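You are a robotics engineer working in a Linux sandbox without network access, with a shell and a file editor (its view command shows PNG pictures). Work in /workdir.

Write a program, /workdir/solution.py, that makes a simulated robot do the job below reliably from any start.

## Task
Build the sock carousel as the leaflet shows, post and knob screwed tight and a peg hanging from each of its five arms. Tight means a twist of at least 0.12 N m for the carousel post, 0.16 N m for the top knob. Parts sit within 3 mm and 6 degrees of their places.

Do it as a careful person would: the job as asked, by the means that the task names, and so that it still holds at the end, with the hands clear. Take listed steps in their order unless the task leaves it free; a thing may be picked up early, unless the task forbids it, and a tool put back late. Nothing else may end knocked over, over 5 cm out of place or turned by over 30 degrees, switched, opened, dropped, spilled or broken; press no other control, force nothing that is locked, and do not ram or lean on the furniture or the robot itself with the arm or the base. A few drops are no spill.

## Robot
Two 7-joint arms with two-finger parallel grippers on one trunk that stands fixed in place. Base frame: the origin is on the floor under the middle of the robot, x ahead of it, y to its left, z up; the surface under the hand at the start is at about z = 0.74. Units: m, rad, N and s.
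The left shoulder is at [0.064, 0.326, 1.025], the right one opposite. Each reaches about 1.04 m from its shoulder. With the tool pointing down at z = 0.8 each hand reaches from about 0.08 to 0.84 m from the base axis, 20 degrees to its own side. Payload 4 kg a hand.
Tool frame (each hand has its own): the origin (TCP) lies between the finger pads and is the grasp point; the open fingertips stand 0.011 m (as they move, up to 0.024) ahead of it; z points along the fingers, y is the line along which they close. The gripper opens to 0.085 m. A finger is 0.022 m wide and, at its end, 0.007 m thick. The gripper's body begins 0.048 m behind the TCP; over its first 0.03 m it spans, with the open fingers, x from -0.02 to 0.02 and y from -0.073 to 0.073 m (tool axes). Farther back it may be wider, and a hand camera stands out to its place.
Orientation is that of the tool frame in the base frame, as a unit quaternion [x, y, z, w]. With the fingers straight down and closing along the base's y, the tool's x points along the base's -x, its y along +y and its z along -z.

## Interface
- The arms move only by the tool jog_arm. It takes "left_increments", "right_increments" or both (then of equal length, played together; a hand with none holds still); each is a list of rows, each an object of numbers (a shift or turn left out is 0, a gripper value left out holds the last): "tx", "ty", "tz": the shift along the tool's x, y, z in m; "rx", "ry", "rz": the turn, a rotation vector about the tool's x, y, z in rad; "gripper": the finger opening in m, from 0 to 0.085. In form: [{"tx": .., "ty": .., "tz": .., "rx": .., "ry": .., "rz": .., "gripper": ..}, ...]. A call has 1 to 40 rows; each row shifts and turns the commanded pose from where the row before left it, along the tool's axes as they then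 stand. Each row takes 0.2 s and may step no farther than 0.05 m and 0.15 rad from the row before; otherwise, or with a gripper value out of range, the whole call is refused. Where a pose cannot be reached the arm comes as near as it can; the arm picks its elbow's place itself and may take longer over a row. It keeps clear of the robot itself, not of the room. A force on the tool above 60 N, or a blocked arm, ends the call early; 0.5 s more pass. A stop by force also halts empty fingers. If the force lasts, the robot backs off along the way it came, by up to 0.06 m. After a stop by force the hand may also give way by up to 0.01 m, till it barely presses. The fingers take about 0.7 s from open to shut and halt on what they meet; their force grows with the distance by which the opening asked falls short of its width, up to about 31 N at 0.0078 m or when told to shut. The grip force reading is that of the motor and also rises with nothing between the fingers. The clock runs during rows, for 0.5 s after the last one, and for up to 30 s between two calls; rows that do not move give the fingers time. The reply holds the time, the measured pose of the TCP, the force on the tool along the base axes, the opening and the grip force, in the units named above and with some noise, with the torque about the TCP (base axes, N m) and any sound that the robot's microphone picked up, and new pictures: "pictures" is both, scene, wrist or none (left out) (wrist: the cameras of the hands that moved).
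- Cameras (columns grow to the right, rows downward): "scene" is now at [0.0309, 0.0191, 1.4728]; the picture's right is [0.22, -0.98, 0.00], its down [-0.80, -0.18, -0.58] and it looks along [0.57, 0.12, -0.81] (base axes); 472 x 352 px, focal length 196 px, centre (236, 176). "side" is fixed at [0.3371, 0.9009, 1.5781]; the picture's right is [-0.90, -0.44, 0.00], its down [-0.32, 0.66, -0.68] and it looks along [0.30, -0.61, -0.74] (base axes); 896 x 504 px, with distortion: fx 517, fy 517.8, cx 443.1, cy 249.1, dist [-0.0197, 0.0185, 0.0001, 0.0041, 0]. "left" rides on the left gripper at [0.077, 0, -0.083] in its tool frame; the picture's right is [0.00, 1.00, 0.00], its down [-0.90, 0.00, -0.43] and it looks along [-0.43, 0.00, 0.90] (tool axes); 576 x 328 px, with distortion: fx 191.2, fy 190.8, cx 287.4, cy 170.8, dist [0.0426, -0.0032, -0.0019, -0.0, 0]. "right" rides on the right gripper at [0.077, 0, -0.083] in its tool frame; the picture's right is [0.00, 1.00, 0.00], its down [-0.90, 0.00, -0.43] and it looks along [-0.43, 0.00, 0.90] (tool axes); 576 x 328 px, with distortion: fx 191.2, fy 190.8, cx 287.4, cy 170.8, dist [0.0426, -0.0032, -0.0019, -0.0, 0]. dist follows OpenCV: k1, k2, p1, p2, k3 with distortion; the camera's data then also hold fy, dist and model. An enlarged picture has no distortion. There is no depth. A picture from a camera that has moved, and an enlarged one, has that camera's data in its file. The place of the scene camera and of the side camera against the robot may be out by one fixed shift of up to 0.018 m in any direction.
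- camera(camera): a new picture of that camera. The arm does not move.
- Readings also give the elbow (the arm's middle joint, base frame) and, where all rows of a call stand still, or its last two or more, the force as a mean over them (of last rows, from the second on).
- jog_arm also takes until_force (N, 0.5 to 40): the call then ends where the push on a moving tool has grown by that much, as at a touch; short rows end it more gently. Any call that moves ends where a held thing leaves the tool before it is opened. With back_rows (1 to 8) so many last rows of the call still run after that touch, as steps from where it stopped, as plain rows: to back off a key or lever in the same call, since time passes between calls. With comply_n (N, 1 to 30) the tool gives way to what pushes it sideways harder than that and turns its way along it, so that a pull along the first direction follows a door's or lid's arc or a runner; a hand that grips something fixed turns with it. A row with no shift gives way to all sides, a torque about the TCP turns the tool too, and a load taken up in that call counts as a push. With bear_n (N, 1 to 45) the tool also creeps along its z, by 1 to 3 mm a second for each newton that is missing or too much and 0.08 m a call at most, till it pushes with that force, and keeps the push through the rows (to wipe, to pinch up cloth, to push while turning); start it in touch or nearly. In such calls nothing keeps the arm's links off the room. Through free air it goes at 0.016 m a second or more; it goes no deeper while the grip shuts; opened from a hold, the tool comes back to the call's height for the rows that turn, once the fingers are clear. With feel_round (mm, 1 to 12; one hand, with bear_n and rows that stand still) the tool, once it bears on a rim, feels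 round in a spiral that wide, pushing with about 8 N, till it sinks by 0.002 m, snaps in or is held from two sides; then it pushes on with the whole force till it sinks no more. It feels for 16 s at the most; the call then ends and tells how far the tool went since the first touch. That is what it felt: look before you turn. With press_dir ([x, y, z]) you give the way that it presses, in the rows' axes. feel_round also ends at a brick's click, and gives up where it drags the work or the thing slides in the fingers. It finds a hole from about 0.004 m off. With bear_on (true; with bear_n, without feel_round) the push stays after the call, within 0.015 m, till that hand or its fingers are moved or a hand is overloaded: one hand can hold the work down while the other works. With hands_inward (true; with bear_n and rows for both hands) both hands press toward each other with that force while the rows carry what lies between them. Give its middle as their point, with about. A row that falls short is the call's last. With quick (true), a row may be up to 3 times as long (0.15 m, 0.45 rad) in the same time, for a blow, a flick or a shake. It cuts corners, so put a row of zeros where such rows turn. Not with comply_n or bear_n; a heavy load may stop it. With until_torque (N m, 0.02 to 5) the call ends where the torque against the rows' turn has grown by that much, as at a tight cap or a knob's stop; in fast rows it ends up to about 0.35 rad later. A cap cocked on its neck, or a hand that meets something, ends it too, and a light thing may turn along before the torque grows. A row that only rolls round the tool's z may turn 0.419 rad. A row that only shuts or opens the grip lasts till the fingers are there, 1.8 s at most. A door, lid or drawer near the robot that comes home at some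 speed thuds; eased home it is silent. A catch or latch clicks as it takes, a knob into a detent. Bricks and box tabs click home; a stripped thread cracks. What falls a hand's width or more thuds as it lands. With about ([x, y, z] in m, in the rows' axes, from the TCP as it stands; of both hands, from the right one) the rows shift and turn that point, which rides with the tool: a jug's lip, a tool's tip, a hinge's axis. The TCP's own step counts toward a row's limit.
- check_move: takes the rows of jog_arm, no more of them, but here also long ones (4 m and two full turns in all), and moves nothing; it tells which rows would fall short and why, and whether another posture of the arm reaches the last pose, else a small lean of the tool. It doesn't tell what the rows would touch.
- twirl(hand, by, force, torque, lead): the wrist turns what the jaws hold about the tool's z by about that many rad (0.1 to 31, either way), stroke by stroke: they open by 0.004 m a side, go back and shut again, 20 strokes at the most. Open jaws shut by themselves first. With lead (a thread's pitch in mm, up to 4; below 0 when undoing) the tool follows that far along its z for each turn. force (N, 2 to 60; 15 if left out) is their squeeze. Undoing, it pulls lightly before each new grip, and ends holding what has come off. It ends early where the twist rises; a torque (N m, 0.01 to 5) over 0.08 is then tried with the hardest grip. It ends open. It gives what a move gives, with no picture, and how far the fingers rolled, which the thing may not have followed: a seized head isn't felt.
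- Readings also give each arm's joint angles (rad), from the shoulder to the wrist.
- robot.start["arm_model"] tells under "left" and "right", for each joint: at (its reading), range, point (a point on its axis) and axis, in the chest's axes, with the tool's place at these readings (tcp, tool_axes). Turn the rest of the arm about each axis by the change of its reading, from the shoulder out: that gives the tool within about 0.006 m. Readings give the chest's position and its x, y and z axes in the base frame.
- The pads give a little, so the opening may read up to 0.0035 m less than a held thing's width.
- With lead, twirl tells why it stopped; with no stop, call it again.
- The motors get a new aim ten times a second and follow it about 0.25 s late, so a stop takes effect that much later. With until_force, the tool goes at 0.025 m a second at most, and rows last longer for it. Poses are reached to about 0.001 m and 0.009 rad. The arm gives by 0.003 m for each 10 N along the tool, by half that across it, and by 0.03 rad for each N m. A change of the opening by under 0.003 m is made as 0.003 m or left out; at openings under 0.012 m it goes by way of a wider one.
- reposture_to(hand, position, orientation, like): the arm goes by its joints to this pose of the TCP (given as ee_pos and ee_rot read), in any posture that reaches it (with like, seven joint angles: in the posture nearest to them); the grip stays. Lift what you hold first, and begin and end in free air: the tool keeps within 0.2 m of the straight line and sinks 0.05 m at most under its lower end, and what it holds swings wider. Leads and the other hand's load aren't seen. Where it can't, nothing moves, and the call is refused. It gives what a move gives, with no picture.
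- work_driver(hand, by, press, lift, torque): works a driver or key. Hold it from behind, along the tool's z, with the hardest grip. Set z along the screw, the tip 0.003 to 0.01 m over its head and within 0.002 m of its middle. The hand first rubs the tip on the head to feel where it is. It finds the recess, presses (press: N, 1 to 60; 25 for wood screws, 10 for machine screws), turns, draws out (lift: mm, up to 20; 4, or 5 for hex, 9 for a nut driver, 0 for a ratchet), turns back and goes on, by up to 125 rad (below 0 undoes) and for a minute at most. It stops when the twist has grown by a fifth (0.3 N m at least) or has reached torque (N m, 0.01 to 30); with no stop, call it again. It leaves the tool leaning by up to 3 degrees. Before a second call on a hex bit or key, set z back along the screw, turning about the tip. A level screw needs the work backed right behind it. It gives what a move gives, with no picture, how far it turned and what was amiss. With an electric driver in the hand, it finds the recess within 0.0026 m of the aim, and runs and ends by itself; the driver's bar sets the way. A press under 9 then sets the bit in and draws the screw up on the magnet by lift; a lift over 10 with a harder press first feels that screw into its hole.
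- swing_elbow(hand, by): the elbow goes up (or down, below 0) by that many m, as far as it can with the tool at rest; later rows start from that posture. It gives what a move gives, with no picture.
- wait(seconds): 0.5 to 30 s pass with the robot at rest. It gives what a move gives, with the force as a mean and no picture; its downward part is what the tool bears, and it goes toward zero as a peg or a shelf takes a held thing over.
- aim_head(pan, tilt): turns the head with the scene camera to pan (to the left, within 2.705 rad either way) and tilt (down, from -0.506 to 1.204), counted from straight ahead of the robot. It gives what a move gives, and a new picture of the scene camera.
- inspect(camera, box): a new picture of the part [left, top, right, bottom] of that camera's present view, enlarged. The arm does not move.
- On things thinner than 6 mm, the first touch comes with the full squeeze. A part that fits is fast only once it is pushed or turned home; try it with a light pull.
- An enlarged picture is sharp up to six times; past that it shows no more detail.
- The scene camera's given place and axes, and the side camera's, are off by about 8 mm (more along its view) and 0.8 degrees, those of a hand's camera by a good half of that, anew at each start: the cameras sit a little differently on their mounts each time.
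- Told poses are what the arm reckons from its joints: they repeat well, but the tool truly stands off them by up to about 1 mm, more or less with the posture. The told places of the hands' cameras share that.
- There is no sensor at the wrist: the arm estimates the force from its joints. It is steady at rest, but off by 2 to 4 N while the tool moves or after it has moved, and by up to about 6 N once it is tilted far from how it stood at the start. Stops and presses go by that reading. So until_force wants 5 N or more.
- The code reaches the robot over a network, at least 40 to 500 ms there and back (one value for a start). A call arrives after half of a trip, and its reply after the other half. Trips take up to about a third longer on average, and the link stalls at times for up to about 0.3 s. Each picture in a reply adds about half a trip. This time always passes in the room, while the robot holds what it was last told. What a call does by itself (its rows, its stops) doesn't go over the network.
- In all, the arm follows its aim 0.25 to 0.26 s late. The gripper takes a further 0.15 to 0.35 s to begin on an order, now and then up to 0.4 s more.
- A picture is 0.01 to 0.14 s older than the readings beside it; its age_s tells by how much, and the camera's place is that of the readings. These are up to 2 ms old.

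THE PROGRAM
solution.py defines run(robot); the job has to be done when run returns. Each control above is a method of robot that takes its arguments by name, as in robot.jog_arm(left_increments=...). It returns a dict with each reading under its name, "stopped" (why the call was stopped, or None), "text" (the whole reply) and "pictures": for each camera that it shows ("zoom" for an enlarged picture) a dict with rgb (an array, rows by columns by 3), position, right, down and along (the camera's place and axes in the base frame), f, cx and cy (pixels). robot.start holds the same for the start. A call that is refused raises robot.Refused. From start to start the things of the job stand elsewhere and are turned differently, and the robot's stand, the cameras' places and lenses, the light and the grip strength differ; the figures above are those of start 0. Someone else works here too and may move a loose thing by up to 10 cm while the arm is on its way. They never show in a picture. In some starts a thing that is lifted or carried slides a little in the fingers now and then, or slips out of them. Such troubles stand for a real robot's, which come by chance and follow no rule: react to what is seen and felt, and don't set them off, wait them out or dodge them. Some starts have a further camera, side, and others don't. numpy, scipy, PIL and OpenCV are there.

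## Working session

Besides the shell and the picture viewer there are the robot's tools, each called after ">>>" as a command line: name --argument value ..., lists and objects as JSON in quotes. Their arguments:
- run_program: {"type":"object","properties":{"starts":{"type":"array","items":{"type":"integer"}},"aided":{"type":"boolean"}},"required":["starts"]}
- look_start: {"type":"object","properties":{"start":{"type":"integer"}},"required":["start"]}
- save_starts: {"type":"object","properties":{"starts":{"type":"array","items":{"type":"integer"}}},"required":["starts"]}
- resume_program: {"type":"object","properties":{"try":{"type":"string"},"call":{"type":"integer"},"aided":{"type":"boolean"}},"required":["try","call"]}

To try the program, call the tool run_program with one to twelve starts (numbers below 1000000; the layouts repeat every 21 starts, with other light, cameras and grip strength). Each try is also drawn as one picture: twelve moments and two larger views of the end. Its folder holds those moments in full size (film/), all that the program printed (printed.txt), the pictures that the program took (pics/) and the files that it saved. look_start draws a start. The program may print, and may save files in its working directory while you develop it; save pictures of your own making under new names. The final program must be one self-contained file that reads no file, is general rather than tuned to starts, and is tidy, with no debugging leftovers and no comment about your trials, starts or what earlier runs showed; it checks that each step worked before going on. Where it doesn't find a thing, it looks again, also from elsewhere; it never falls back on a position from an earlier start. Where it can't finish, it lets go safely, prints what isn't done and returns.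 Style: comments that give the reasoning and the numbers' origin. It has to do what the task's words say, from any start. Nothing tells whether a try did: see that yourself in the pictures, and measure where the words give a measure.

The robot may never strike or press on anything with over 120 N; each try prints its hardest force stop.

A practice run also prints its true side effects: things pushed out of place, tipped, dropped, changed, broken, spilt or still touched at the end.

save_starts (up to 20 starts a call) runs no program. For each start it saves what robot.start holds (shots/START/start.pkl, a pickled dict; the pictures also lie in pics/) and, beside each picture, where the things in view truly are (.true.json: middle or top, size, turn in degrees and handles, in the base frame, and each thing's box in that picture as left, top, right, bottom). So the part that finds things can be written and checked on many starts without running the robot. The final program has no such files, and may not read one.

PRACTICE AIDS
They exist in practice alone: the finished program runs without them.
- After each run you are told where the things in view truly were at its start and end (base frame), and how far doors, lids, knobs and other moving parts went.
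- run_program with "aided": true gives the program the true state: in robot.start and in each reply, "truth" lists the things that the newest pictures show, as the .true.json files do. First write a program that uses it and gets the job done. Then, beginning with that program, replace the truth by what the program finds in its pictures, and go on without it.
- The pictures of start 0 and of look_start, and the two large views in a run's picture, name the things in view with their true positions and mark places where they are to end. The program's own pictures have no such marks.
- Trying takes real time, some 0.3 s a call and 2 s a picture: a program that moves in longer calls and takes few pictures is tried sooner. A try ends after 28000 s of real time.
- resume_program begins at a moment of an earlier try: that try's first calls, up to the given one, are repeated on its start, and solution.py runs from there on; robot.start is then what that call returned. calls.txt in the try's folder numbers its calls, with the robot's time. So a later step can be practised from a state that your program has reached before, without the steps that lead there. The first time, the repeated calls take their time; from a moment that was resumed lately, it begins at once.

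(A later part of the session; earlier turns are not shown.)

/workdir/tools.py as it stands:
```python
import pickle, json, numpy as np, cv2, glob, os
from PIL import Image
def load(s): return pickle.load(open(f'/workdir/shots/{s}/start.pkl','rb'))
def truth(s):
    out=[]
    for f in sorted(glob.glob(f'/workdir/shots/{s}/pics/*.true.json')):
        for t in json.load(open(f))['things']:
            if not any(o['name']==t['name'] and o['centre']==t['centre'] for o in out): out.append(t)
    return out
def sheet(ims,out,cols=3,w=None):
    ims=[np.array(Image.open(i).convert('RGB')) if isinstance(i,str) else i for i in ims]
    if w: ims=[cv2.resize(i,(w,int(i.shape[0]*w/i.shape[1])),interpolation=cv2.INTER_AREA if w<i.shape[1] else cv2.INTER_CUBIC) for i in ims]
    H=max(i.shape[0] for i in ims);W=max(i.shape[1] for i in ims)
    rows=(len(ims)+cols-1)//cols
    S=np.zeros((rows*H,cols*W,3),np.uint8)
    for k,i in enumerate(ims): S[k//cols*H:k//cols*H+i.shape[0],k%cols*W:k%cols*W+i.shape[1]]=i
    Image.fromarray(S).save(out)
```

```bash
cd /workdir; cat src/20_parts.py
```

```text
# ---------------------------------------------------------------- the things
# Sizes are in mm, measured on enlarged pictures and between the jaws. Every part has its z upward
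# as it sits in the finished carousel, and its origin in the face that it sits on.

TABLE = 0.74
FIFTH = 2 * np.pi / 5
SOCKET_RADIUS, EYE_RADIUS = 18 * MM, 98 * MM  # hub axis to tenon, and tenon to the middle of the eye

Rest = namedtuple("Rest", "name pose period")
Pinch = namedtuple("Pinch", "point across width cost")


class Kind:
    """A sort of thing: its shape, its colour, the ways it can lie, and where it can be pinched."""

    def __init__(self, name, shape, colour, rests, pinches=()):
        self.name, self.shape, self.colour, self.pinches = name, shape, colour, pinches
        self.rests = {}
        for rest, R, period, lift in rests:
            # Put its middle over the origin and its lowest point on whatever it lies on.
            p = -R @ shape.middle
            p[2] = lift * MM - (shape.hull @ R[2]).min()
            self.rests[rest] = Rest(rest, Pose(p, R), period)

    def headings(self, rest):
        """The headings to try in a search: steps that move its ends by about 7 mm."""
        return np.arange(0, self.rests[rest].period + 1e-6, min(7 * MM / self.shape.radius, 0.2))


def rest(name, R=np.eye(3), period=360, lift=0):
    """period: the turn in degrees after which it looks the same again (0 if round)."""
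    return name, R, np.radians(period), lift


def pinches_round(z, width, cost=0.0, step=15):
    """A round thing can be pinched across any diameter."""
    return [Pinch(z * MM * UP, about_z(a)[:, 1], width * MM, cost) for a in np.radians(np.arange(0, 360, step))]


def pinches_across(point, axis, width, cost=0.0):
    return [Pinch(np.array(point) * MM, sign * np.eye(3)[axis], width * MM, cost) for sign in (1, -1)]


def ring(z, radius, x=0.0):
    return circle_marks(np.array([x, 0, z]) * MM, radius * MM)


def polygon_marks(corners):
    return [line_marks(a, b) for a, b in zip(corners, np.roll(corners, 1, axis=0))]


def tipped(degrees):
    return about_y(np.radians(degrees))


OVER = about_x(np.pi)
SOCKETS = [np.array([[10.7, -4.2, 25], [25.3, -4.2, 25], [25.3, 4.2, 25], [10.7, 4.2, 25]]) * MM
           @ about_z(k * FIFTH).T for k in range(5)]
PEG_TAPER = [np.array([[-6.1, y, -40.5], [-3, y, -56], [3, y, -56], [6.1, y, -40.5]]) * MM for y in (-4, 4)]

FOOT = Kind("foot", Shape(
    [Round(0, 9.6, 79.7), Round(9.6, 22, 79.7, 28, blunt=True), Round(22, 28.5, 14, blunt=True),
     Round(28.5, 41, 4), Round(41, 42, 4, 3)], marks=[ring(28.5, 14)], grain=8 * MM),
    "dark", [rest("upright", period=0)], pinches_round(35, 8))

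POST = Kind("post", Shape(
    [Round(0, 12, 14), Round(12, 111, 10), Round(111, 125, 15), Round(125, 172, 4.5), Round(172, 184, 3.8)]),
    "metal", [rest("upright", period=0), rest("lying", tipped(89.5))],
    # Its weight is centred 75 mm up the shaft.
    [p for z in (75, 62, 88, 48) for p in pinches_round(z, 20, abs(z - 75) / 30, 180)] + pinches_round(150, 9))

HUB = Kind("hub", Shape(
    [Round(0, 24.3, 29), Round(24.3, 25, 29, 28.3)],
    marks=[ring(25, 5.5), ring(0, 5.5)] + [m for corners in SOCKETS for m in polygon_marks(corners)],
    holes=[(corners, UP) for corners in SOCKETS] + [(ring(25, 5)[0], UP), (ring(0, 5)[0], -UP)]),
    "teal", [rest("upright", period=72), rest("lying", tipped(90)), rest("upside down", OVER, 0)],
    pinches_round(16, 58))

ARM = Kind("arm", Shape(
    [Block((-7, 87), (-6, 6), (0, 12)), Round(0, 12, 13, x=98, bore=9), Block((-7, 7), (-3.75, 3.75), (-18, 0))]),
    "white", [rest("upright", tipped(9.8)), rest("on rails", lift=4),
              rest("on its left", tipped(-3.8) @ about_x(-np.pi / 2)),
              rest("on its right", tipped(-3.8) @ about_x(np.pi / 2)), rest("upside down", OVER)],
    [p for x in (28, 36, 45, 56) for axis in (1, 2) for p in pinches_across((x, 0, 6), axis, 12, (x - 28) / 60)])

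DISC = Kind("disc", Shape(
    [Round(0, 9.3, 26.7), Round(9.3, 10, 26.7, 26)], marks=[ring(10, 6)], holes=[(ring(10, 5.5)[0], UP)]),
    "teal", [rest("upright", period=0)], pinches_round(7, 53.4))

KNOB = Kind("knob", Shape(
    [Round(0, 22, 15.8), Round(22, 24, 15.8, 14.2)], marks=[ring(0, 4.7)], holes=[(ring(0, 4.5)[0], -UP)]),
    "orange", [rest("upright", period=0), rest("lying", tipped(90)), rest("upside down", OVER, 0)],
    pinches_round(16, 32))

PEG = Kind("peg", Shape(
    [Round(0, 12.5, 12.8), Block((-6.1, 6.1), (-4, 4), (-40.5, 0)), Block((-3, 3), (-4, 4), (-56, -40.5))],
    marks=[m for corners in PEG_TAPER for m in polygon_marks(corners)[1:]]),
    "orange", [rest("lying", tipped(80) @ about_z(np.pi / 2)), rest("on edge", tipped(80)),
               rest("upside down", OVER, 0), rest("in the rack", period=0, lift=6)],
    pinches_round(7, 25.6, step=30))

PEG_HEAD = Kind("peg's head", Shape(PEG.shape.solids[:1]), "orange", [])

RACK_HOLES = [np.array([42 * k, 0, 62]) * MM for k in range(-2, 3)]
RACK = Kind("rack", Shape(
    [Block((-112, 112), (-20, 20), (54, 62))] + [Block((s * 100, s * 110), (-35, 35), (0, 54)) for s in (1, -1)],
    holes=[(circle_marks(centre, 8 * MM)[0], UP) for centre in RACK_HOLES], grain=6 * MM),
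    "wood", [rest("upright", period=180)])

HOLDER = Kind("holder", Shape([Block((-35, 35), (-35, 35), (0, 25))], marks=[ring(25, 14.5)],
                              holes=[(ring(25, 12)[0], UP)], grain=6 * MM), "wood", [rest("upright", period=90)])

RAILS = Kind("rails", Shape(
    [Block((-100, 100), (s * 17.5, s * 27.5), (0, 22)) for s in (1, -1)]
    + [Block((s * 83, s * 97), (-17.5, 17.5), (0, 8)) for s in (1, -1)], grain=6 * MM),
    "wood", [rest("upright", period=180)])

LEAFLET, HEM = [Kind("leaflet", Shape([Block((0, 2), (-210, 210), (0, height))], grain=10 * MM), None,
                     [rest("upright", tipped(29.5))]) for height in (340, 60)]


class Thing:
    """One thing on the table or in the carousel, as last seen."""

    def __init__(self, kind, pose, rest=None, score=0.0):
        self.kind, self.shape, self.pose, self.rest, self.score = kind, kind.shape, pose, rest, score

    @classmethod
    def lying(cls, kind, rest, spot, yaw):
        return cls(kind, Pose([spot[0], spot[1], TABLE], about_z(yaw)) @ kind.rests[rest].pose, rest)

    @property
    def middle(self):
        return self.pose(self.shape.middle)

    @property
    def skin(self):
        return self.pose(self.shape.skin)

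    def distance(self, points):
        return self.shape.distance(self.pose.inv()(points))


def fingertip(opening):
    """How far the fingertips stand ahead of the TCP: 11 mm when open, more as the 57 mm links swing in."""
    sine = 0.6575 - (0.085 - opening) / 2 / 0.05715
    return 0.011 + 0.0531 * (np.sqrt(1 - sine ** 2) - 0.7534)


@functools.cache
def gripper_shapes(opening_mm):
    """The gripper in its tool frame: the part that its own camera sees, and the whole of it."""
    tip, y = fingertip(opening_mm * MM) / MM, opening_mm / 2
    front = [Block((-20, 20), (-73, 73), (-85, -62)), Block((-20, 20), (-30, 30), (-62, -48))]
    for s in (1, -1):
        front += [Block((-11, 11), (s * y, s * (y + 7.5)), (tip - 7, tip)),
                  Block((-11, 11), (s * y, s * (y + 14)), (tip - 39, tip - 6)),
                  Block((-16, 16), (s * y, s * min(y + 38, 76)), (tip - 55, tip - 39)),
                  Block((-20, 20), (s * y, s * min(y + 58, 76)), (-62, tip - 50))]
    back = [Round(-310, -85, 46), Block((-56, 0), (-15, 15), (-120, -82)),
            Block((0, 100), (-25, 25), (-128, -81)), Block((0, 87), (-46, 46), (-205, -135))]
    return Shape(front, grain=0.1), Shape(front + back, grain=0.1)
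```

```bash
cd /workdir; cat src/30_vision.py
```

```text
# ---------------------------------------------------------------- seeing
# Things are first found by matching their silhouettes in a plan view, then measured by sliding the
# edges of their models onto the edges in the picture.

CELL = 2 * MM  # pixel size of the plan view
PLAN_HEIGHT = TABLE + 0.012  # about the middle of a lying part
PLAN_CORNER, PLAN_SIZE = np.array([0.2, -0.66]), (430, 700)  # the table within the robot's reach


def ramp(value, zero, one):
    return np.clip((value - zero) / (one - zero), 0, 1).astype(np.float32)


def disc_kernel(radius):
    return cv2.getStructuringElement(cv2.MORPH_ELLIPSE, (2 * radius + 1, 2 * radius + 1))


def grown(mask, pixels):
    return cv2.dilate(mask, disc_kernel(pixels))


def sample(image, uv):
    return cv2.remap(image, uv.astype(np.float32), None, cv2.INTER_LINEAR, borderMode=cv2.BORDER_REPLICATE)


def edge_field(image, full):
    """Edge strength (1 from a gradient of `full` on) as a vector at twice the edge's angle.

    Doubling the angle makes dark-to-light and light-to-dark edges alike, and the product of two
    such fields rewards parallel edges while clutter cancels out.
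    """
    g = np.atleast_3d(cv2.Scharr(image, cv2.CV_32F, 1, 0) + 1j * cv2.Scharr(image, cv2.CV_32F, 0, 1)) / 32
    doubled = (g * g).mean(axis=2)
    strength = np.sqrt(np.abs(doubled)) + 1e-9
    doubled *= np.minimum(strength / full, 1) / strength ** 2
    return np.dstack([doubled.real, doubled.imag]).astype(np.float32)


class Camera:
    """A pinhole camera; size is rows by columns."""

    def __init__(self, pose, f, centre, size):
        self.pose, self.f, self.centre, self.size = pose, f, np.array(centre, float), size

    def project(self, points):
        local = self.pose.inv()(points)
        return self.f * local[..., :2] / np.maximum(local[..., 2:], 1e-3) + self.centre

    def on_plane(self, uv, z):
        ray = np.concatenate([(uv - self.centre) / self.f, np.ones_like(uv[..., :1])], axis=-1) @ self.pose.R.T
        return self.pose.p + ray * (z - self.pose.p[2]) / np.minimum(ray[..., 2:], -1e-3)

    def pixel(self, point):
        """The size of a pixel at that point."""
        return max(self.pose.inv()(point)[2], 0.02) / self.f

    def shows(self, uv, border=3):
        return ((uv >= border) & (uv < np.array(self.size[::-1]) - border)).all(axis=-1)

    def cropped(self, low, high):
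        return Camera(self.pose, self.f, self.centre - low, tuple(np.subtract(high, low)[::-1]))

    def silhouette(self, solids, holes, pose):
        """What these solids cover in the picture. With holes None, their bores count as covered too."""
        def filled(*outlines):
            image = np.zeros(np.multiply(self.size, 2), np.uint8)
            for points in outlines:
                uv = np.clip(2 * self.project(pose(points)) + 0.5, -1e5, 1e5)
                cv2.fillConvexPoly(image, cv2.convexHull(np.round(uv * 8).astype(np.int32)), 1, shift=3)
            return image

        bored = [s for s in solids if holes is not None and getattr(s, "bore", 0)]
        image = filled(*[s.hull for s in solids if s not in bored])
        for s in bored:
            through = [filled(circle_marks(centre, s.bore)[0]) for centre, _ in s.rims]
            image |= filled(s.hull) & ~(through[0] & through[1])
        if holes:
            eye = pose.inv()(self.pose.p)
            image &= ~filled(*[points for points, facing in holes if (eye - points[0]) @ facing > 0])
        return cv2.resize(image.astype(np.float32), self.size[::-1], interpolation=cv2.INTER_AREA)


class View:
    """An enlarged, and so undistorted, picture of a hand's camera."""

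    def __init__(self, picture, hand):
        self.hand, self.f, self.centre = hand, picture["f"], (picture["cx"], picture["cy"])
        # The picture's axes are given more finely than the tool's quaternion.
        self.tool = Pose(hand.pose.p, picture_pose(picture).R @ hand.mount.R.T)
        self.front = gripper_shapes(round(hand.opening / MM))[0]
        # In logarithms a colour cast or a change of exposure is a mere offset.
        self.log = cv2.GaussianBlur(np.log(picture["rgb"].astype(np.float32) + 15), (0, 0), 0.7)

    @property
    def camera(self):
        return Camera(self.tool @ self.hand.lens, self.f, self.centre, self.log.shape[:2])

    def edges(self, shape, pose, hiders=()):
        """The model's edge points and directions (in its own frame) that this picture can show."""
        camera = self.camera
        P, T = shape.contours(pose.inv()(camera.pose.p))
        seen = camera.shows(camera.project(pose(P)))
        for other, where in [(self.front, self.tool)] + [(t.shape, t.pose) for t in hiders]:
            if seen.any():
                margin = 0.3 * MM if other is self.front else -0.3 * MM
                seen[seen] = ~other.hides((where.inv() @ pose)(P[seen]), where.inv()(camera.pose.p), margin)
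        return P[seen], T[seen]

    def hidden(self, thing, behind):
        """Whether a good part of a thing lies behind another."""
        back = behind.pose.inv()
        return behind.shape.hides(back(thing.skin), back(self.camera.pose.p), 0).mean() > 0.3

    def seek_edges(self, P, T, reach):
        """For world points on model edges: pixels, edge normals, pixels to the picture's edge, its strength."""
        camera = self.camera
        uv = camera.project(P)
        along = unit(camera.project(P + 1e-4 * T) - uv)
        normal = along[:, ::-1] * [1, -1]
        t = np.arange(-reach - 2, reach + 2.01, 0.5)
        profile = np.mean([sample(self.log, (uv + k * along)[:, None] + t[:, None] * normal[:, None])
                           for k in (-2, -1, 0, 1, 2)], axis=0)
        g = np.linalg.norm(ndimage.gaussian_filter1d(profile, 1.4, axis=1, order=1), axis=2) * 2
        peak = (g[:, 1:-1] >= g[:, 2:]) & (g[:, 1:-1] >= g[:, :-2]) & (np.abs(t[1:-1]) <= reach)
        # A near edge is preferred to a strong one.
        merit = peak * np.sqrt(g[:, 1:-1]) * np.exp(-0.5 * (t[1:-1] / (0.6 * reach)) ** 2)
        i, k = np.arange(len(uv)), merit.argmax(axis=1) + 1
        a, b, c = g[i, k - 1], g[i, k], g[i, k + 1]
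        offset = t[k] + 0.5 * np.clip(0.5 * (a - c) / np.minimum(a - 2 * b + c, -1e-9), -0.5, 0.5)
        return uv, normal, offset, ramp(b, 0.012, 0.04) * peak.any(axis=1)


def picture_pose(picture):
    axes = np.column_stack([picture["right"], picture["down"], picture["along"]])
    return Pose(picture["position"], Rotation.from_matrix(axes).as_matrix())


Fit = namedtuple("Fit", "pose support count")


def fit(views, shape, pose, spread, axes=np.eye(3), reach=3 * MM, hiders=()):
    """Moves a model until its edges lie on those of the pictures.

    spread is how far it may be off: shifts in mm and turns in degrees, along and about `axes`.
    support is the share of its edge points that ended on an edge, count their number.
    """
    sigma = np.maximum(np.r_[np.multiply(spread[:3], MM), np.radians(spread[3:])], 1e-6)
    guess, x, support = pose, np.zeros(6), np.zeros(0)
    for step, share in enumerate((1, 0.7, 0.45, 0.3, 0.15, 0, 0)):
        if step in (0, 3):
            edges = [view.edges(shape, pose, hiders) for view in views]
        rows, misses, weights, scales, near = [], [], [], [], []
        for view, (P, T) in zip(views, edges):
            if len(P) < 5:
                continue
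            camera, P, pivot = view.camera, pose(P), pose(shape.middle)
            pixel = camera.pixel(P.mean(axis=0))
            pixels = max(share * reach / pixel, 2.5)
            uv, normal, offset, strength = view.seek_edges(P, T @ pose.R.T, pixels)
            moves = [a + 0 * P for a in axes.T] + [np.cross(a, P - pivot) for a in axes.T]
            rows.append(np.column_stack([((camera.project(P + 1e-5 * m) - uv) * normal).sum(axis=1) / 1e-5
                                         for m in moves]) * pixel)
            misses.append(offset * pixel)
            weights.append(strength)
            scales.append(np.full(len(P), max(pixels / 3.5, 0.7) * pixel))
            near.append(strength * (np.abs(offset) < max(1.2, 0.35 * MM / pixel)))
        if not rows:
            return Fit(guess, 0.0, 0)
        J, miss, weight, scale, support = map(np.concatenate, (rows, misses, weights, scales, near))
        dx = np.zeros(6)
        for _ in range(6):
            # Neighbouring points err together, so each counts as if it were four times as uncertain.
            w = weight / (1 + ((miss - J @ dx) / scale) ** 2) ** 2 / (4 * np.maximum(scale, 0.15 * MM)) ** 2
            dx = np.linalg.solve(J.T @ (J * w[:, None]) + np.diag(sigma ** -2), J.T @ (w * miss) - x / sigma ** 2)
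        x += dx
        pose = guess.turned(turn(axes @ x[3:]), guess(shape.middle)).shifted(axes @ x[:3])
    return Fit(pose, float(support.mean()), len(support))


def search(view, shape, pose, spread, axes=np.eye(3), hiders=()):
    """Like fit, for a model that may be far off: tries poses in ever narrower clouds first."""
    camera, random = view.camera, np.random.default_rng(0)
    P, T = view.edges(shape, pose, hiders)
    if len(P) < 12:
        return Fit(pose, 0.0, 0)
    every = max(1, len(P) // 120)
    P, T, pivot = pose(P[::every]), T[::every] @ pose.R.T, pose(shape.middle)
    pixel = camera.pixel(P.mean(axis=0))
    field = edge_field(view.log, 0.04)
    span = np.r_[np.multiply(spread[:3], MM), np.radians(spread[3:])]
    best = np.zeros((1, 6))
    for share, blur in ((1, 1.2 * MM), (0.25, 0.6 * MM), (0.08, 0.3 * MM)):
        x = np.vstack([best, np.repeat(best, 2400 // len(best), axis=0) + share * span * random.uniform(
            -1, 1, (2400, 6))])
        R = turn(x[:, 3:] @ axes.T).transpose(0, 2, 1)
        points = (P - pivot) @ R + pivot + (x[:, :3] @ axes.T)[:, None]
        uv = camera.project(points)
        a, b = np.moveaxis(unit(camera.project(points + 1e-4 * T @ R) - uv), -1, 0)
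        seen = sample(cv2.GaussianBlur(field, (0, 0), max(blur / pixel, 0.7)), uv)
        score = ((seen[..., 0] * (b * b - a * a) - seen[..., 1] * 2 * a * b) * camera.shows(uv)).mean(axis=1)
        best = x[np.argsort(-score)[:24]]
    pose = pose.turned(turn(axes @ best[0, 3:]), pivot).shifted(axes @ best[0, :3])
    return fit([view], shape, pose, spread, axes, 1 * MM, hiders)


class Plan:
    """A view redrawn as from straight above, with a map for each colour."""

    def __init__(self, view, hiders=()):
        self.view, eye = view, view.camera
        # The picture's columns run along the base's y and its rows along x.
        above = Pose(eye.pose.p, [[0, 1, 0], [1, 0, 0], [0, 0, -1]])
        self.camera = Camera(above, (above.p[2] - PLAN_HEIGHT) / CELL, (above.p[:2] - PLAN_CORNER)[::-1] / CELL,
                             PLAN_SIZE)
        grid = np.dstack(np.meshgrid(np.arange(PLAN_SIZE[1]), np.arange(PLAN_SIZE[0]))).astype(float)
        uv = eye.project(self.camera.on_plane(grid, PLAN_HEIGHT))
        self.pixel = eye.pixel(eye.on_plane(np.array(eye.size[::-1]) / 2, PLAN_HEIGHT))
        self.log = sample(cv2.GaussianBlur(view.log, (0, 0), max(0.3 * CELL / self.pixel, 0.3)), uv)
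        self.seen = eye.shows(uv, 1) * (1 - sample(grown(eye.silhouette(view.front.solids, None, view.tool), 4), uv))
        self.seen = self.seen.astype(np.float32)
        for thing in hiders:
            self.hide(thing)

        # Against the grey table, which fills most of any picture, log(R/G) is about 0.55 for the orange
        # plastic, 0.23 for the wood and -0.8 for the teal; log(B/G) is -0.55, -0.37 and 0.
        table = np.median(self.log[self.seen > 0.5], axis=0) if self.seen.max() > 0.5 else np.zeros(3)
        tint = self.log - table.astype(np.float32)
        red, blue, self.light = tint[..., 0] - tint[..., 1], tint[..., 2] - tint[..., 1], tint.mean(axis=2)
        self.grey = ramp(np.hypot(red, blue), 0.2, 0.12)
        orange = ramp(red + 0.5 * blue, 0.09, 0.17)
        teal = ramp(red, -0.16, -0.3)
        # The hub's sockets are teal too, but far darker than its top.
        teal *= ramp(self.light - grown(np.where(teal > 0.5, self.light, -9), 6), -0.7, -0.4)
        # White is what stands out from the bare table around it.
        bare = self.grey * self.seen * (self.light > -0.55) + np.float32(1e-6)
        filled = cv2.blur(self.light * bare, (31, 31)) / cv2.blur(bare, (31, 31))
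        filled = np.where(bare > 0.5, self.light, filled)
        level = cv2.medianBlur(np.uint8(np.clip(filled * 100 + 128, 0, 255)), 31) / np.float32(100) - 1.28
        # Bare metal mirrors the room: it may be as grey as the table, but never as even.
        slope = np.hypot(*[cv2.Scharr(self.light, cv2.CV_32F, dx, 1 - dx) / 32 for dx in (0, 1)])
        uneven = cv2.morphologyEx(ramp(slope, 0.02, 0.04), cv2.MORPH_CLOSE, disc_kernel(4))
        self.maps = {"orange": orange, "teal": teal, "white": ramp(self.light - level, 0.06, 0.22) * self.grey,
                     "wood": ramp(blue, -0.1, -0.2) * (1 - orange) * ramp(red, 0.02, 0.08),
                     "metal": uneven * self.grey, "dark": ramp(self.light, -0.15, -0.35) * self.grey}
        self.covered = grown(np.maximum(np.maximum(orange, teal), self.maps["white"]), 1)

    def open_to(self, colour):
        """Where a thing of that colour would show: parts may lie on the wood and hide it."""
        return self.seen * (1 - self.covered) if colour == "wood" else self.seen

    def hide(self, thing):
        self.seen *= 1 - grown(self.camera.silhouette(thing.shape.solids, None, thing.pose), 2)

    def window(self, thing, margin=6):
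        """A thing's silhouette in a small window, and that window's top left corner."""
        uv = self.camera.project(thing.pose(thing.shape.hull))
        low, high = np.floor(uv.min(axis=0)).astype(int) - margin, np.ceil(uv.max(axis=0)).astype(int) + margin
        return self.camera.cropped(low, high).silhouette(thing.shape.solids, thing.shape.holes, thing.pose), low

    @staticmethod
    def patch(image, low, size):
        return cv2.warpAffine(image, np.array([[1.0, 0, -low[0]], [0, 1, -low[1]]]), size[::-1])

    def agreement(self, thing):
        """The share of a thing that is in view, how much of that has its colour, and how much around it."""
        inside, low = self.window(thing)
        seen, usable, colour = [self.patch(image, low, inside.shape) for image in (
            self.seen, self.open_to(thing.kind.colour), self.maps[thing.kind.colour])]

        def share(region):
            return (region * usable * colour).sum() / ((region * usable).sum() + 1e-6)

        # Its two main solids must each be there: a bright streak is no arm without the ring.
        window = self.camera.cropped(low, low + inside.shape[::-1])
        weakest = min(share(inside * window.silhouette([solid], (), thing.pose)) for solid in thing.shape.solids[:2])
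        gap = 3 if thing.kind is POST else 1
        return ((inside * seen).sum() / inside.sum(), np.sqrt(share(inside) * weakest),
                share(grown(inside, gap + 2) - grown(inside, gap)))

    def matches(self, kind, rest, low, high, yaws, scorer):
        """For each heading, the best score and place of a silhouette whose middle lies in that box."""
        spot = self.camera.on_plane((low + high) / 2, PLAN_HEIGHT)
        for yaw in yaws:
            thing = Thing.lying(kind, rest, spot, yaw)
            inside, corner = self.window(thing)
            corner = corner - (high - low) // 2
            scores = scorer(inside, corner, tuple(np.add(inside.shape, (high - low)[::-1])))
            row, column = np.unravel_index(scores.argmax(), scores.shape)
            shift = (np.array([row, column]) - ((high - low) // 2)[::-1]) * CELL
            # What stands higher than the plan's plane moves less than its image there.
            shift *= (self.camera.pose.p[2] - thing.middle[2]) / (self.camera.pose.p[2] - PLAN_HEIGHT)
            yield scores.max(), Thing.lying(kind, rest, spot[:2] + shift, yaw)

    def find_coloured(self, colour, choices):
        """Explains the patches of one colour one after the other; yields the plausible readings of each."""
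        left = self.maps[colour] * self.open_to(colour)
        vote = (2 * self.maps[colour] - 1) * self.open_to(colour)

        def scorer(inside, corner, size):
            around = grown(inside, 3) - grown(inside, 1)
            return (cv2.matchTemplate(self.patch(vote, corner, size), inside, cv2.TM_CCORR)
                    - cv2.matchTemplate(self.patch(left, corner, size), around, cv2.TM_CCORR) * 0.5)

        areas = [self.window(Thing.lying(kind, rest, self.camera.pose.p, 0))[0].sum() for kind, rest in choices]
        count, labels, boxes, _ = cv2.connectedComponentsWithStats(grown(np.uint8(left > 0.5), 7 if colour == "wood" else 2))
        for label in range(1, count):
            low, high = boxes[label, :2], boxes[label, :2] + boxes[label, 2:4]
            # A patch far larger than the things themselves is the wooden floor.
            while 0.45 * min(areas) < left[labels == label].sum() < 6 * max(areas):
                readings = [max(self.matches(kind, rest, low, high, kind.headings(rest), scorer), key=lambda m: m[0])
                            for kind, rest in choices]
                best, thing = max(readings, key=lambda m: m[0])
                if best < 0.2 * min(areas):
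                    break
                yield [t for gain, t in readings if gain > 0.7 * best and np.linalg.norm(t.middle - thing.middle) < 0.03]
                spent = grown(self.camera.silhouette(thing.shape.solids, thing.shape.holes, thing.pose), 1)
                left *= 1 - spent
                vote -= spent * np.maximum(vote, 0)

    def extent(self):
        rows, columns = np.nonzero(self.seen > 0.5)
        return np.array([columns.min(), rows.min()]), np.array([columns.max(), rows.max()])

    def find_grey(self, kind, rest, count):
        """The likeliest places of a thing that has the table's colour, by its outline."""
        field = edge_field(self.log, 0.05) * (1 - grown(1 - self.seen * self.grey, 2))[..., None]

        vote = self.maps[kind.colour] * self.seen

        def scorer(inside, corner, size):
            outline = edge_field(cv2.GaussianBlur(inside, (0, 0), 0.7), 0.4)
            around = grown(inside, 5) - grown(inside, 3)
            lines = cv2.matchTemplate(self.patch(field, corner, size), outline, cv2.TM_CCORR) / np.abs(outline).sum()
            area = cv2.matchTemplate(self.patch(vote, corner, size), inside / inside.sum() - around / around.sum(),
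                                     cv2.TM_CCORR)
            return lines + 0.3 * area

        found = []
        for score, thing in sorted(self.matches(kind, rest, *self.extent(), kind.headings(rest), scorer),
                                   key=lambda m: -m[0]):
            if len(found) < count and score > 0.25 and all(
                    np.linalg.norm(thing.pose.p - other.pose.p) > 0.03 for other in found):
                found.append(thing)
        return found

    def find_leaflet(self):
        """The leaflet's lower hem: a long strip that is brighter than the table before and beside it."""
        seen = 1 - grown(1 - self.seen, 2)
        slopes = np.dstack([np.clip(cv2.Scharr(self.light, cv2.CV_32F, dx, 1 - dx) / 32, -0.15, 0.15) * seen
                            for dx in (0, 1)])

        def scorer(inside, corner, size):
            rim = np.dstack([cv2.Scharr(cv2.GaussianBlur(inside, (0, 0), 1.5), cv2.CV_32F, dx, 1 - dx) / 32
                             for dx in (0, 1)])
            # Its top edge is no edge of the leaflet.
            rim[..., 0] = np.maximum(rim[..., 0], 0)
            return cv2.matchTemplate(self.patch(slopes, corner, size), rim, cv2.TM_CCORR)

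        low, high = self.extent()
        for _ in range(2):
            # It is set up to face the robot.
            score, hem = max(self.matches(HEM, "upright", low, high, np.radians(np.arange(-45, 46, 3)), scorer),
                             key=lambda m: m[0])
            low = self.camera.project(hem.middle).astype(int) - 15
            high = low + 30
        return Thing(LEAFLET, hem.pose, "upright", score)
```

```bash
cd /workdir; cat src/40_world.py; cat dev.py; cat ex/t3.py
```

```text
# ---------------------------------------------------------------- what is where

FIXTURES = (RACK, HOLDER, RAILS)
USUAL_RESTS = {POST: ["lying"], PEG: ["lying", "on edge"]}


class World:
    """The leaflet's stand, the loose things on the table, and the carousel as far as it is built."""

    def __init__(self):
        self.stand, self.loose, self.built = [], [], []
        self.tumbled = set()  # kinds of which one was dropped, and may now lie any way up

    def things(self, without=()):
        return [t for t in self.stand + self.loose + self.built if t not in without]

    def obstacles(self, without=()):
        return np.vstack([np.zeros((0, 3))] + [t.skin for t in self.things(without)])

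    def lying(self, kind):
        return [t for t in self.loose if t.kind is kind]

    def mounted(self, kind):
        return [t for t in self.built if t.kind is kind]

    def find_leaflet(self, views):
        """The leaflet is the one tall obstacle, and its print must not be taken for parts."""
        found = []
        for view in views:
            hem = Plan(view).find_leaflet()
            seen = fit([view], hem.shape, hem.pose, (10, 10, 1, 0.1, 0.5, 4), reach=8 * MM)
            found.append((hem.score * seen.support, seen.pose))
        score, pose = max(found, key=lambda f: f[0])
        if score > 7:
            # It stands like a tent, so there is a second panel behind the ridge.
            self.stand = [Thing(LEAFLET, pose), Thing(LEAFLET, pose.turned(about_z(np.pi), pose([0, 0, 0.34])))]

    def find_foot(self, views):
        found = [self.measure(view, plan, thing) for view in views for plan in [Plan(view, self.stand)]
                 for thing in plan.find_grey(FOOT, "upright", 1)]
        return max((t for t in found if t.score > 0.25), key=lambda t: t.score, default=None)

    def measure(self, view, plan, thing):
        """Fits a thing that rests on something, and scores how well the picture bears it out."""
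        hiders = [t for t in self.stand + self.built + self.loose
                  if t.kind is not thing.kind and t.kind.colour in ("dark", "metal", "wood")
                  and np.linalg.norm(t.middle - thing.middle) < 0.25 and not self.same(t, thing)]
        # An arm may lie across another part, at another height and tilt than on the table.
        give = 2.0 if thing.kind is ARM else 0.5
        seen = fit([view], thing.shape, thing.pose, (4, 4, give, give, give, 5), hiders=hiders)
        thing = Thing(thing.kind, seen.pose, thing.rest)
        in_view, inside, around = plan.agreement(thing)
        if thing.kind in (FOOT, POST):
            thing.score = in_view * (0.5 + 0.5 * (inside - around)) * seen.support
        else:
            thing.score = in_view * (inside - around) * (0.5 + 0.5 * seen.support)
        # Two things cannot be in one place; and of two equal sightings the closer one counts.
        if any(t.distance(thing.skin).min() < -4 * MM for t in hiders):
            thing.score *= 0.7
        thing.score -= 0.05 * plan.pixel / MM
        return thing

    @staticmethod
    def same(one, other):
        """Whether two sightings must be of one and the same thing."""
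        if one.kind is other.kind and one.kind not in (ARM, PEG):
            return True
        alike = {one.kind.colour, other.kind.colour}
        return ((len(alike) == 1 or {one.kind, other.kind} == {ARM, POST})
                and (one.distance(other.skin) < 3 * MM).mean() + (other.distance(one.skin) < 3 * MM).mean() > 0.45)

    def note(self, thing):
        rivals = [t for t in self.loose if self.same(t, thing)]
        if thing.score > 0.3 and all(thing.score > t.score for t in rivals):
            self.loose = [t for t in self.loose if t not in rivals] + [thing]

    def rests(self, kind):
        if kind in self.tumbled:
            return [rest for rest in kind.rests if rest not in ("in the rack", "on rails")]
        return USUAL_RESTS.get(kind, ["upright"])

    def observe(self, view, held=(), colours=("wood", "teal", "orange", "white", "metal")):
        """Brings the loose things up to date with one picture."""
        plan = Plan(view, self.stand + self.built + list(held))
        if plan.seen.sum() < 500:
            return
        for thing in [t for t in self.loose if t.kind.colour in colours]:
            if plan.agreement(thing)[0] > 0.6 and self.measure(view, plan, thing).score < 0.15:
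                # Either it is gone or something hides it; any better sighting may now take its place.
                thing.score = 0.0
                if plan.agreement(thing)[1] < 0.2 and not any(
                        view.hidden(thing, t) for t in self.lying(RACK)):
                    self.loose.remove(thing)
        for colour in colours:
            kinds = [k for k in FIXTURES + (HUB, DISC, KNOB, PEG, ARM, POST)
                     if k.colour == colour and (k in (ARM, PEG) or not self.mounted(k))]
            if colour == "orange":
                self.find_in_rack(view, plan)
            if kinds and colour != "metal":
                for readings in plan.find_coloured(colour, [(k, rest) for k in kinds for rest in self.rests(k)]):
                    readings += [Thing.lying(ARM, "on rails", t.middle, heading(t.pose.R[:, 0]))
                                 for t in readings if t.kind is ARM and t.rest == "upright"]
                    self.note(max((self.measure(view, plan, t) for t in readings), key=lambda t: t.score))
            elif kinds:
                for thing in self.lying(ARM):
                    if thing.score > 0.55:
                        plan.hide(thing)
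                for thing in plan.find_grey(POST, "lying", 3):
                    self.note(self.measure(view, plan, thing))

    def find_in_rack(self, view, plan):
        """A peg in the rack shows little more than its head, so each hole is looked at by itself."""
        for rack in self.lying(RACK):
            for hole in rack.pose(RACK_HOLES):
                head = Thing(PEG_HEAD, Pose(hole))
                in_view, inside, around = plan.agreement(head)
                if in_view > 0.5 and inside > 0.75:
                    head = self.measure(view, plan, head)
                    self.note(Thing(PEG, head.pose, "in the rack", head.score))
                    plan.hide(Thing(PEG, head.pose))

from tools import *
import time
exec(''.join(open(f).read() for f in sorted(glob.glob('/workdir/src/*.py'))))
np.set_printoptions(precision=2,suppress=True,linewidth=200)
class FH:
    def __init__(s,state,name,lens=None):
        s.name=name;s.pose=Pose(state[name+'_ee_pos'],Rotation.from_quat(state[name+'_ee_rot']).as_matrix());s.opening=state[name+'_width']
        a=np.radians(25.46);s.mount=Pose([.077,0,-.083],np.column_stack([[0,1,0],[-np.cos(a),0,-np.sin(a)],[-np.sin(a),0,np.cos(a)]]));s.lens=lens or s.mount
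def oldview(f):
    d=pickle.load(open(f,'rb'));v=View(d['pic'],FH(d['state'],d['cam']));v.rgb=d['pic']['rgb'];return v
def overlay(v,things,s=1.5,hiders=(),colours=None):
    im=cv2.resize(v.rgb,None,fx=s,fy=s,interpolation=cv2.INTER_CUBIC);c=v.camera
    for k,t in enumerate(things):
        P,T=v.edges(t.shape,t.pose,hiders)
        for u in (c.project(t.pose(P))+0.5)*s-0.5: cv2.circle(im,tuple(np.round(u*8).astype(int).tolist()),6,colours[k] if colours else (255,0,255),-1,cv2.LINE_AA,3)
    return im
from dev import *
import sys
NM={'iron foot':FOOT,'carousel hub':HUB,'carousel arm':ARM,'hanging peg':PEG,'locking disc':DISC,'carousel post':POST,'top knob':KNOB,'peg rack':RACK,'arm rest':RAILS}
def compare(w,s):
    out=[];left=list(w.loose+w.built)
    for t in truth(s):
        k=NM[t['name']];c=[(np.linalg.norm((o.middle-t['centre'])[:2]),o) for o in left if o.kind is k]
        d,o=min(c,key=lambda a:a[0]) if c else (9,None)
        if d>0.02: out.append(f'MISS {k.name} {t["centre"]}')
        else:
            left.remove(o)
            if d>0.017 or o.score<0.45 or abs(o.middle[2]-t['centre'][2])>0.005: out.append(f'{k.name} d={d*1e3:.0f} dz={(o.middle[2]-t["centre"][2])*1e3:.0f} s={o.score:.2f} {o.rest}')
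    return out+[f'EXTRA {o.kind.name} {o.middle} {o.score:.2f}' for o in left if o.kind not in FIXTURES]+[' '.join(f'{o.kind.name}:{o.score:.2f}' for o in w.loose if o.kind in FIXTURES+(POST,))]
if __name__=='__main__':
  for s in map(int,sys.argv[1:]):
    vs=[oldview(f) for f in sorted(glob.glob(f'runs/007_start{s}/00[0-3]*.pkl'))];t0=time.time()
    w=World();w.find_leaflet(vs[1::2]);f=w.find_foot(vs);w.built=[f] if f else [];t1=time.time()
    for v in vs: w.observe(v,colours=['wood'])
    for v in vs: w.observe(v,colours=['teal','orange','white','metal'])
    print(s,len(w.stand),'%.0f %.0f s'%(t1-t0,time.time()-t1),compare(w,s),flush=True)
    sheet([overlay(v,w.things(),1) for v in vs],f'v/s{s}.png',cols=4)
```

```bash
cd /workdir; cat ex/base.py ex/kin.py ex/util.py ex/cal0.py; cat tools.py
```

```text
import numpy as np, cv2, pickle, time
from scipy.spatial.transform import Rotation as Rot
def Rz(a): return Rot.from_rotvec([0,0,a]).as_matrix()
def Ry(a): return Rot.from_rotvec([0,a,0]).as_matrix()
def Rx(a): return Rot.from_rotvec([a,0,0]).as_matrix()
DOWN=np.diag([-1.,1,-1])
class B:
    def __init__(s,robot):
        s.r=robot; s.last=robot.start; s.n=0; s.log=[]
    def upd(s,rep):
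        s.last={**s.last,**rep}; return rep
    def pose(s,h):
        return np.array(s.last[h+'_ee_pos']),Rot.from_quat(s.last[h+'_ee_rot']).as_matrix()
    def rows(s,p0,R0,p1,R1,step=0.04,rstep=0.13):
        rv=Rot.from_matrix(R0.T@R1).as_rotvec()
        n=max(1,int(np.ceil(max(np.linalg.norm(p1-p0)/step,np.linalg.norm(rv)/rstep))))
        out=[];R=R0
        for i in range(n):
            t=R.T@(p1-p0)/n; r=rv/n
            out.append(dict(tx=t[0],ty=t[1],tz=t[2],rx=r[0],ry=r[1],rz=r[2]))
            R=R@Rot.from_rotvec(r).as_matrix()
        return [{k:float(v) for k,v in o.items()} for o in out]
    def go(s,h,p,R=None,step=0.04,rstep=0.13,**kw):
        p0,R0=s.pose(h); p=np.array(p,float); R=R0 if R is None else R
        rows=s.rows(p0,R0,p,R,step,rstep)
        for i in range(0,len(rows),40):
            rep=s.upd(s.r.jog_arm(**{h+'_increments':rows[i:i+40]},**kw))
        p1,R1=s.pose(h)
        print('go',h,np.round(p,4),'err mm',np.round((p1-p)*1e3,1),'deg %.2f'%np.degrees(Rot.from_matrix(R1.T@R).magnitude()),rep['stopped'],'F',rep[h+'_wrist_force'],'t',rep['time_s'])
        return rep
    def grip(s,h,w):
        rep=s.upd(s.r.jog_arm(**{h+'_increments':[dict(gripper=w)]}))
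        print('grip',h,w,rep[h+'_width'],rep[h+'_gripper_force'],rep['stopped']); return rep
    def keep(s,tag,cam,pic,rep):
        d=dict(tag=tag,cam=cam,pic=pic,state={k:v for k,v in s.last.items() if k not in('pictures','arm_model')})
        pickle.dump(d,open(f'{s.n:03d}_{tag}.pkl','wb')); s.n+=1
        return pic
    def cam(s,cam,tag):
        rep=s.upd(s.r.camera(camera=cam)); return s.keep(tag,cam,rep['pictures'][cam],rep)
    def zoom(s,cam,box,tag):
        rep=s.upd(s.r.inspect(camera=cam,box=[int(round(b)) for b in box])); return s.keep(tag,cam,rep['pictures']['zoom'],rep)
def proj(pic,X):
    d=np.array(X)-np.array(pic['position']); z=d@np.array(pic['along']); x=d@np.array(pic['right'])/z; y=d@np.array(pic['down'])/z
    k=pic.get('dist',[0]*5); r2=x*x+y*y; g=1+k[0]*r2+k[1]*r2*r2
    xd=x*g+2*k[2]*x*y+k[3]*(r2+2*x*x); yd=y*g+k[2]*(r2+2*y*y)+2*k[3]*x*y
    return np.array([pic['cx']+pic['f']*xd,pic['cy']+pic.get('fy',pic['f'])*yd]),z
class Arm:
    def __init__(s,start,h):
        m=start['arm_model'][h]; C=np.array(start['chest position'])
        P=np.array(m['point']);A=np.array(m['axis']);A/=np.linalg.norm(A,axis=1)[:,None];t=np.array(m['tcp']);X=np.array(m['tool_axes']).T
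        for i in range(7):
            R=Rot.from_rotvec(-m['at'][i]*A[i]).as_matrix()
            P[i+1:]=(P[i+1:]-P[i])@R.T+P[i];A[i+1:]=A[i+1:]@R.T;t=R@(t-P[i])+P[i];X=R@X
        s.P=P+C;s.A=A;s.t=t+C;s.X=Rot.from_matrix(X).as_matrix();s.rng=np.array(m['range'])
        s.S=np.array([s.P[0,0],s.P[0,1],s.P[1,2]]);s.l1=P[3,2]-P[1,2];s.l2=P[5,2]-P[3,2];s.l3=t[2]-P[5,2]
        s.sg=np.sign(A[::2,2]); s.side=np.sign(s.S[1])
    def fk(s,q):
        R=np.eye(3);t=np.zeros(3);P=[];A=[]
        for i in range(7):
            P.append(R@s.P[i]+t);A.append(R@s.A[i])
            Ri=Rot.from_rotvec(q[i]*s.A[i]).as_matrix()
            t=t+R@(s.P[i]-Ri@s.P[i]);R=R@Ri
        return R@s.t+t,R@s.X,np.array(P),np.array(A)
    def swivel(s,q):
        p,R,P,A=s.fk(q); n=P[5]-s.S;n/=np.linalg.norm(n)
        u=np.array([0,0,1.])-n[2]*n;u/=np.linalg.norm(u);v=np.cross(u,n)*s.side
        e=P[3]-s.S; return np.arctan2(e@v,e@u)
    def ik(s,p,R,sw=0.3):
        W=p-s.l3*R[:,2];d=np.linalg.norm(W-s.S)
        if d>=s.l1+s.l2: return None
        n=(W-s.S)/d;u=np.array([0,0,1.])-n[2]*n;u/=np.linalg.norm(u);v=np.cross(u,n)*s.side
        a=(d*d+s.l1**2-s.l2**2)/(2*d);E=s.S+a*n+np.sqrt(s.l1**2-a*a)*(np.cos(sw)*u+np.sin(sw)*v)
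        e=(E-s.S)/s.l1;a1=np.arctan2(e[1],e[0]);q2=np.arccos(e[2]);M=Rz(a1)@Ry(q2)
        f=M.T@(W-E)/s.l2;a3=np.arctan2(f[1],f[0]);q4=np.arccos(f[2]);M=M@Rz(a3)@Ry(q4)
        T=M.T@R@s.X.T;a5=np.arctan2(T[1,2],T[0,2]);q6=np.arccos(T[2,2]);a7=np.arctan2(T[2,1],-T[2,0])
        return np.array([a1*s.sg[0],q2,a3*s.sg[1],q4,a5*s.sg[2],q6,a7*s.sg[3]])
OUT=np.diag([1.,-1,-1])
def tool(yaw,tilt=0,az=0):
    return Rot.from_rotvec(tilt*np.array([np.sin(az),-np.cos(az),0])).as_matrix()@Rz(yaw)@OUT
np.set_printoptions(precision=4,suppress=True,linewidth=200)
CAM=np.array([0.077,0,-0.083])
class X(B):
    def __init__(s,robot,model=None):
        B.__init__(s,robot); s.K={h:Arm(model or robot.start,h) for h in('left','right')}
        s.cmd={h:s.pose(h) for h in s.K}
    def rp(s,h,p,R,sw=0.25):
        p=np.array(p,float); q=s.K[h].ik(p,R,sw)
        if q is None: print('no ik',p); return False
        try: s.upd(s.r.reposture_to(hand=h,position=p.tolist(),orientation=Rot.from_matrix(R).as_quat().tolist(),like=q.tolist()))
        except s.r.Refused as e: print('refused',e); return False
        s.cmd[h]=(p,R); return True
    def mv(s,h,p,R=None,step=0.04,rstep=0.13,still=1,show=False,**kw):
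        p0,R0=s.cmd[h]; p=np.array(p,float); R=R0 if R is None else R
        rows=s.rows(p0,R0,p,R,step,rstep)+[dict(tx=0.)]*still
        for i in range(0,len(rows),40):
            rep=s.upd(s.r.jog_arm(**{h+'_increments':rows[i:i+40]},**kw))
            if rep['stopped']: break
        p1,R1=s.pose(h); s.cmd[h]=(p,R) if not rep['stopped'] else (p1,R1)
        e=np.linalg.norm(p1-p)
        if show or e>0.002 or rep['stopped']: print('mv',h,p,'err mm',np.round((p1-p)*1e3,1),'deg %.2f'%np.degrees(Rot.from_matrix(R1.T@R).magnitude()),rep['stopped'],'F',rep[h+'_wrist_force'],'T',rep[h+'_wrist_torque'],'w',rep[h+'_width'],'t',rep['time_s'])
        return rep
    def campic(s,h):
        p,R=s.pose(h); d=dict(s.r.start['pictures'][h]) if h in s.r.start.get('pictures',{}) else dict(f=191.2,fy=190.8,cx=287.4,cy=170.8,dist=[0.0426,-0.0032,-0.0019,0,0])
        d.update(position=p+R@CAM,right=R[:,1],down=R@[-.9026,0,-.4305],along=R@[-.4305,0,.9026]); return d
    def zoom_at(s,h,Xw,size,tag):
        uv,z=proj(s.campic(h),Xw); r=max(size/z*191,27.3)
        return s.zoom(h,[max(0,uv[0]-r),max(0,uv[1]-r),min(576,uv[0]+r),min(328,uv[1]+r)],tag)
    def look(s,h,Xw,R,dist,ang,size,tag,rp=False):
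        p=np.array(Xw)-R@(CAM+dist*np.array([-np.sin(ang),0,np.cos(ang)]))
        if s.K[h].ik(p,R) is None: print('unreachable',tag,p); return
        if rp: s.rp(h,p,R)
        else: s.mv(h,p,R,still=3)
        return s.zoom_at(h,Xw,size,tag)
exec(open('ex/fit0.py').read())
from scipy.optimize import least_squares
def studtop(v,guess):
    # brute force: circle of 3 mm at the stud top
    P,T=circle_marks(np.array(guess),3*MM);uv=v.px(P);t=unit(v.px(P+1e-4*T)-uv);n=t[:,::-1]*[1,-1]
    L=v.log.mean(2);gx=cv2.Sobel(L,cv2.CV_32F,1,0);gy=cv2.Sobel(L,cv2.CV_32F,0,1)
    R=90;o=np.stack(np.meshgrid(np.arange(-R,R+1),np.arange(-R,R+1)),-1).astype(np.float32);S=0
    for u,m in zip(uv,n):
        G=(o+u).astype(np.float32);g=cv2.remap(gx,G,None,1)*m[0]+cv2.remap(gy,G,None,1)*m[1];S=S+np.minimum(np.abs(g),0.25)
    j,i=np.unravel_index(S.argmax(),S.shape);off=o[j,i].astype(float);sc=1;c=v.px(np.array(guess))
    for rng in(3,2,2):
        q=c+off+(uv-c)*sc;d,g=v.search(q,n,rng);A=np.column_stack([n,((uv-c)*n).sum(1)]);w=np.ones(len(d))
        for it in range(5): z=np.linalg.lstsq(A*w[:,None],d*w,rcond=None)[0];w=1/(1+((d-A@z)/0.5)**2)
        off+=z[:2];sc+=z[2]
    return c+off,sc
if __name__=='__main__':
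  for ee in (False,True):
    for h in('left','right'):
        vs=loadv(f'runs/005_start2/*stud_{h}.pkl',use_ee=ee);g=np.array([0.511,0.019,0.782])
        m=[studtop(v,g) for v in vs]
        def res(x): return np.concatenate([(v.px(g+x[6:9]*1e-3,v.told@P6(x[:6]))-u)*(v.told.inv()(g)[2]/v.f*1e3) for v,(u,sc) in zip(vs,m)])
        r=least_squares(res,np.zeros(9));print(h,ee,r.x,'rms mm',np.sqrt((r.fun**2).mean()),'\n',r.fun,'\n',np.sqrt(np.diag(np.linalg.inv(r.jac.T@r.jac)))*0.2,np.array([s for u,s in m])*3)
import pickle, json, numpy as np, cv2, glob, os
from PIL import Image
def load(s): return pickle.load(open(f'/workdir/shots/{s}/start.pkl','rb'))
def truth(s):
    out=[]
    for f in sorted(glob.glob(f'/workdir/shots/{s}/pics/*.true.json')):
        for t in json.load(open(f))['things']:
            if not any(o['name']==t['name'] and o['centre']==t['centre'] for o in out): out.append(t)
    return out
def sheet(ims,out,cols=3,w=None):
    ims=[np.array(Image.open(i).convert('RGB')) if isinstance(i,str) else i for i in ims]
    if w: ims=[cv2.resize(i,(w,int(i.shape[0]*w/i.shape[1])),interpolation=cv2.INTER_AREA if w<i.shape[1] else cv2.INTER_CUBIC) for i in ims]
    H=max(i.shape[0] for i in ims);W=max(i.shape[1] for i in ims)
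    rows=(len(ims)+cols-1)//cols
    S=np.zeros((rows*H,cols*W,3),np.uint8)
    for k,i in enumerate(ims): S[k//cols*H:k//cols*H+i.shape[0],k%cols*W:k%cols*W+i.shape[1]]=i
    Image.fromarray(S).save(out)
```

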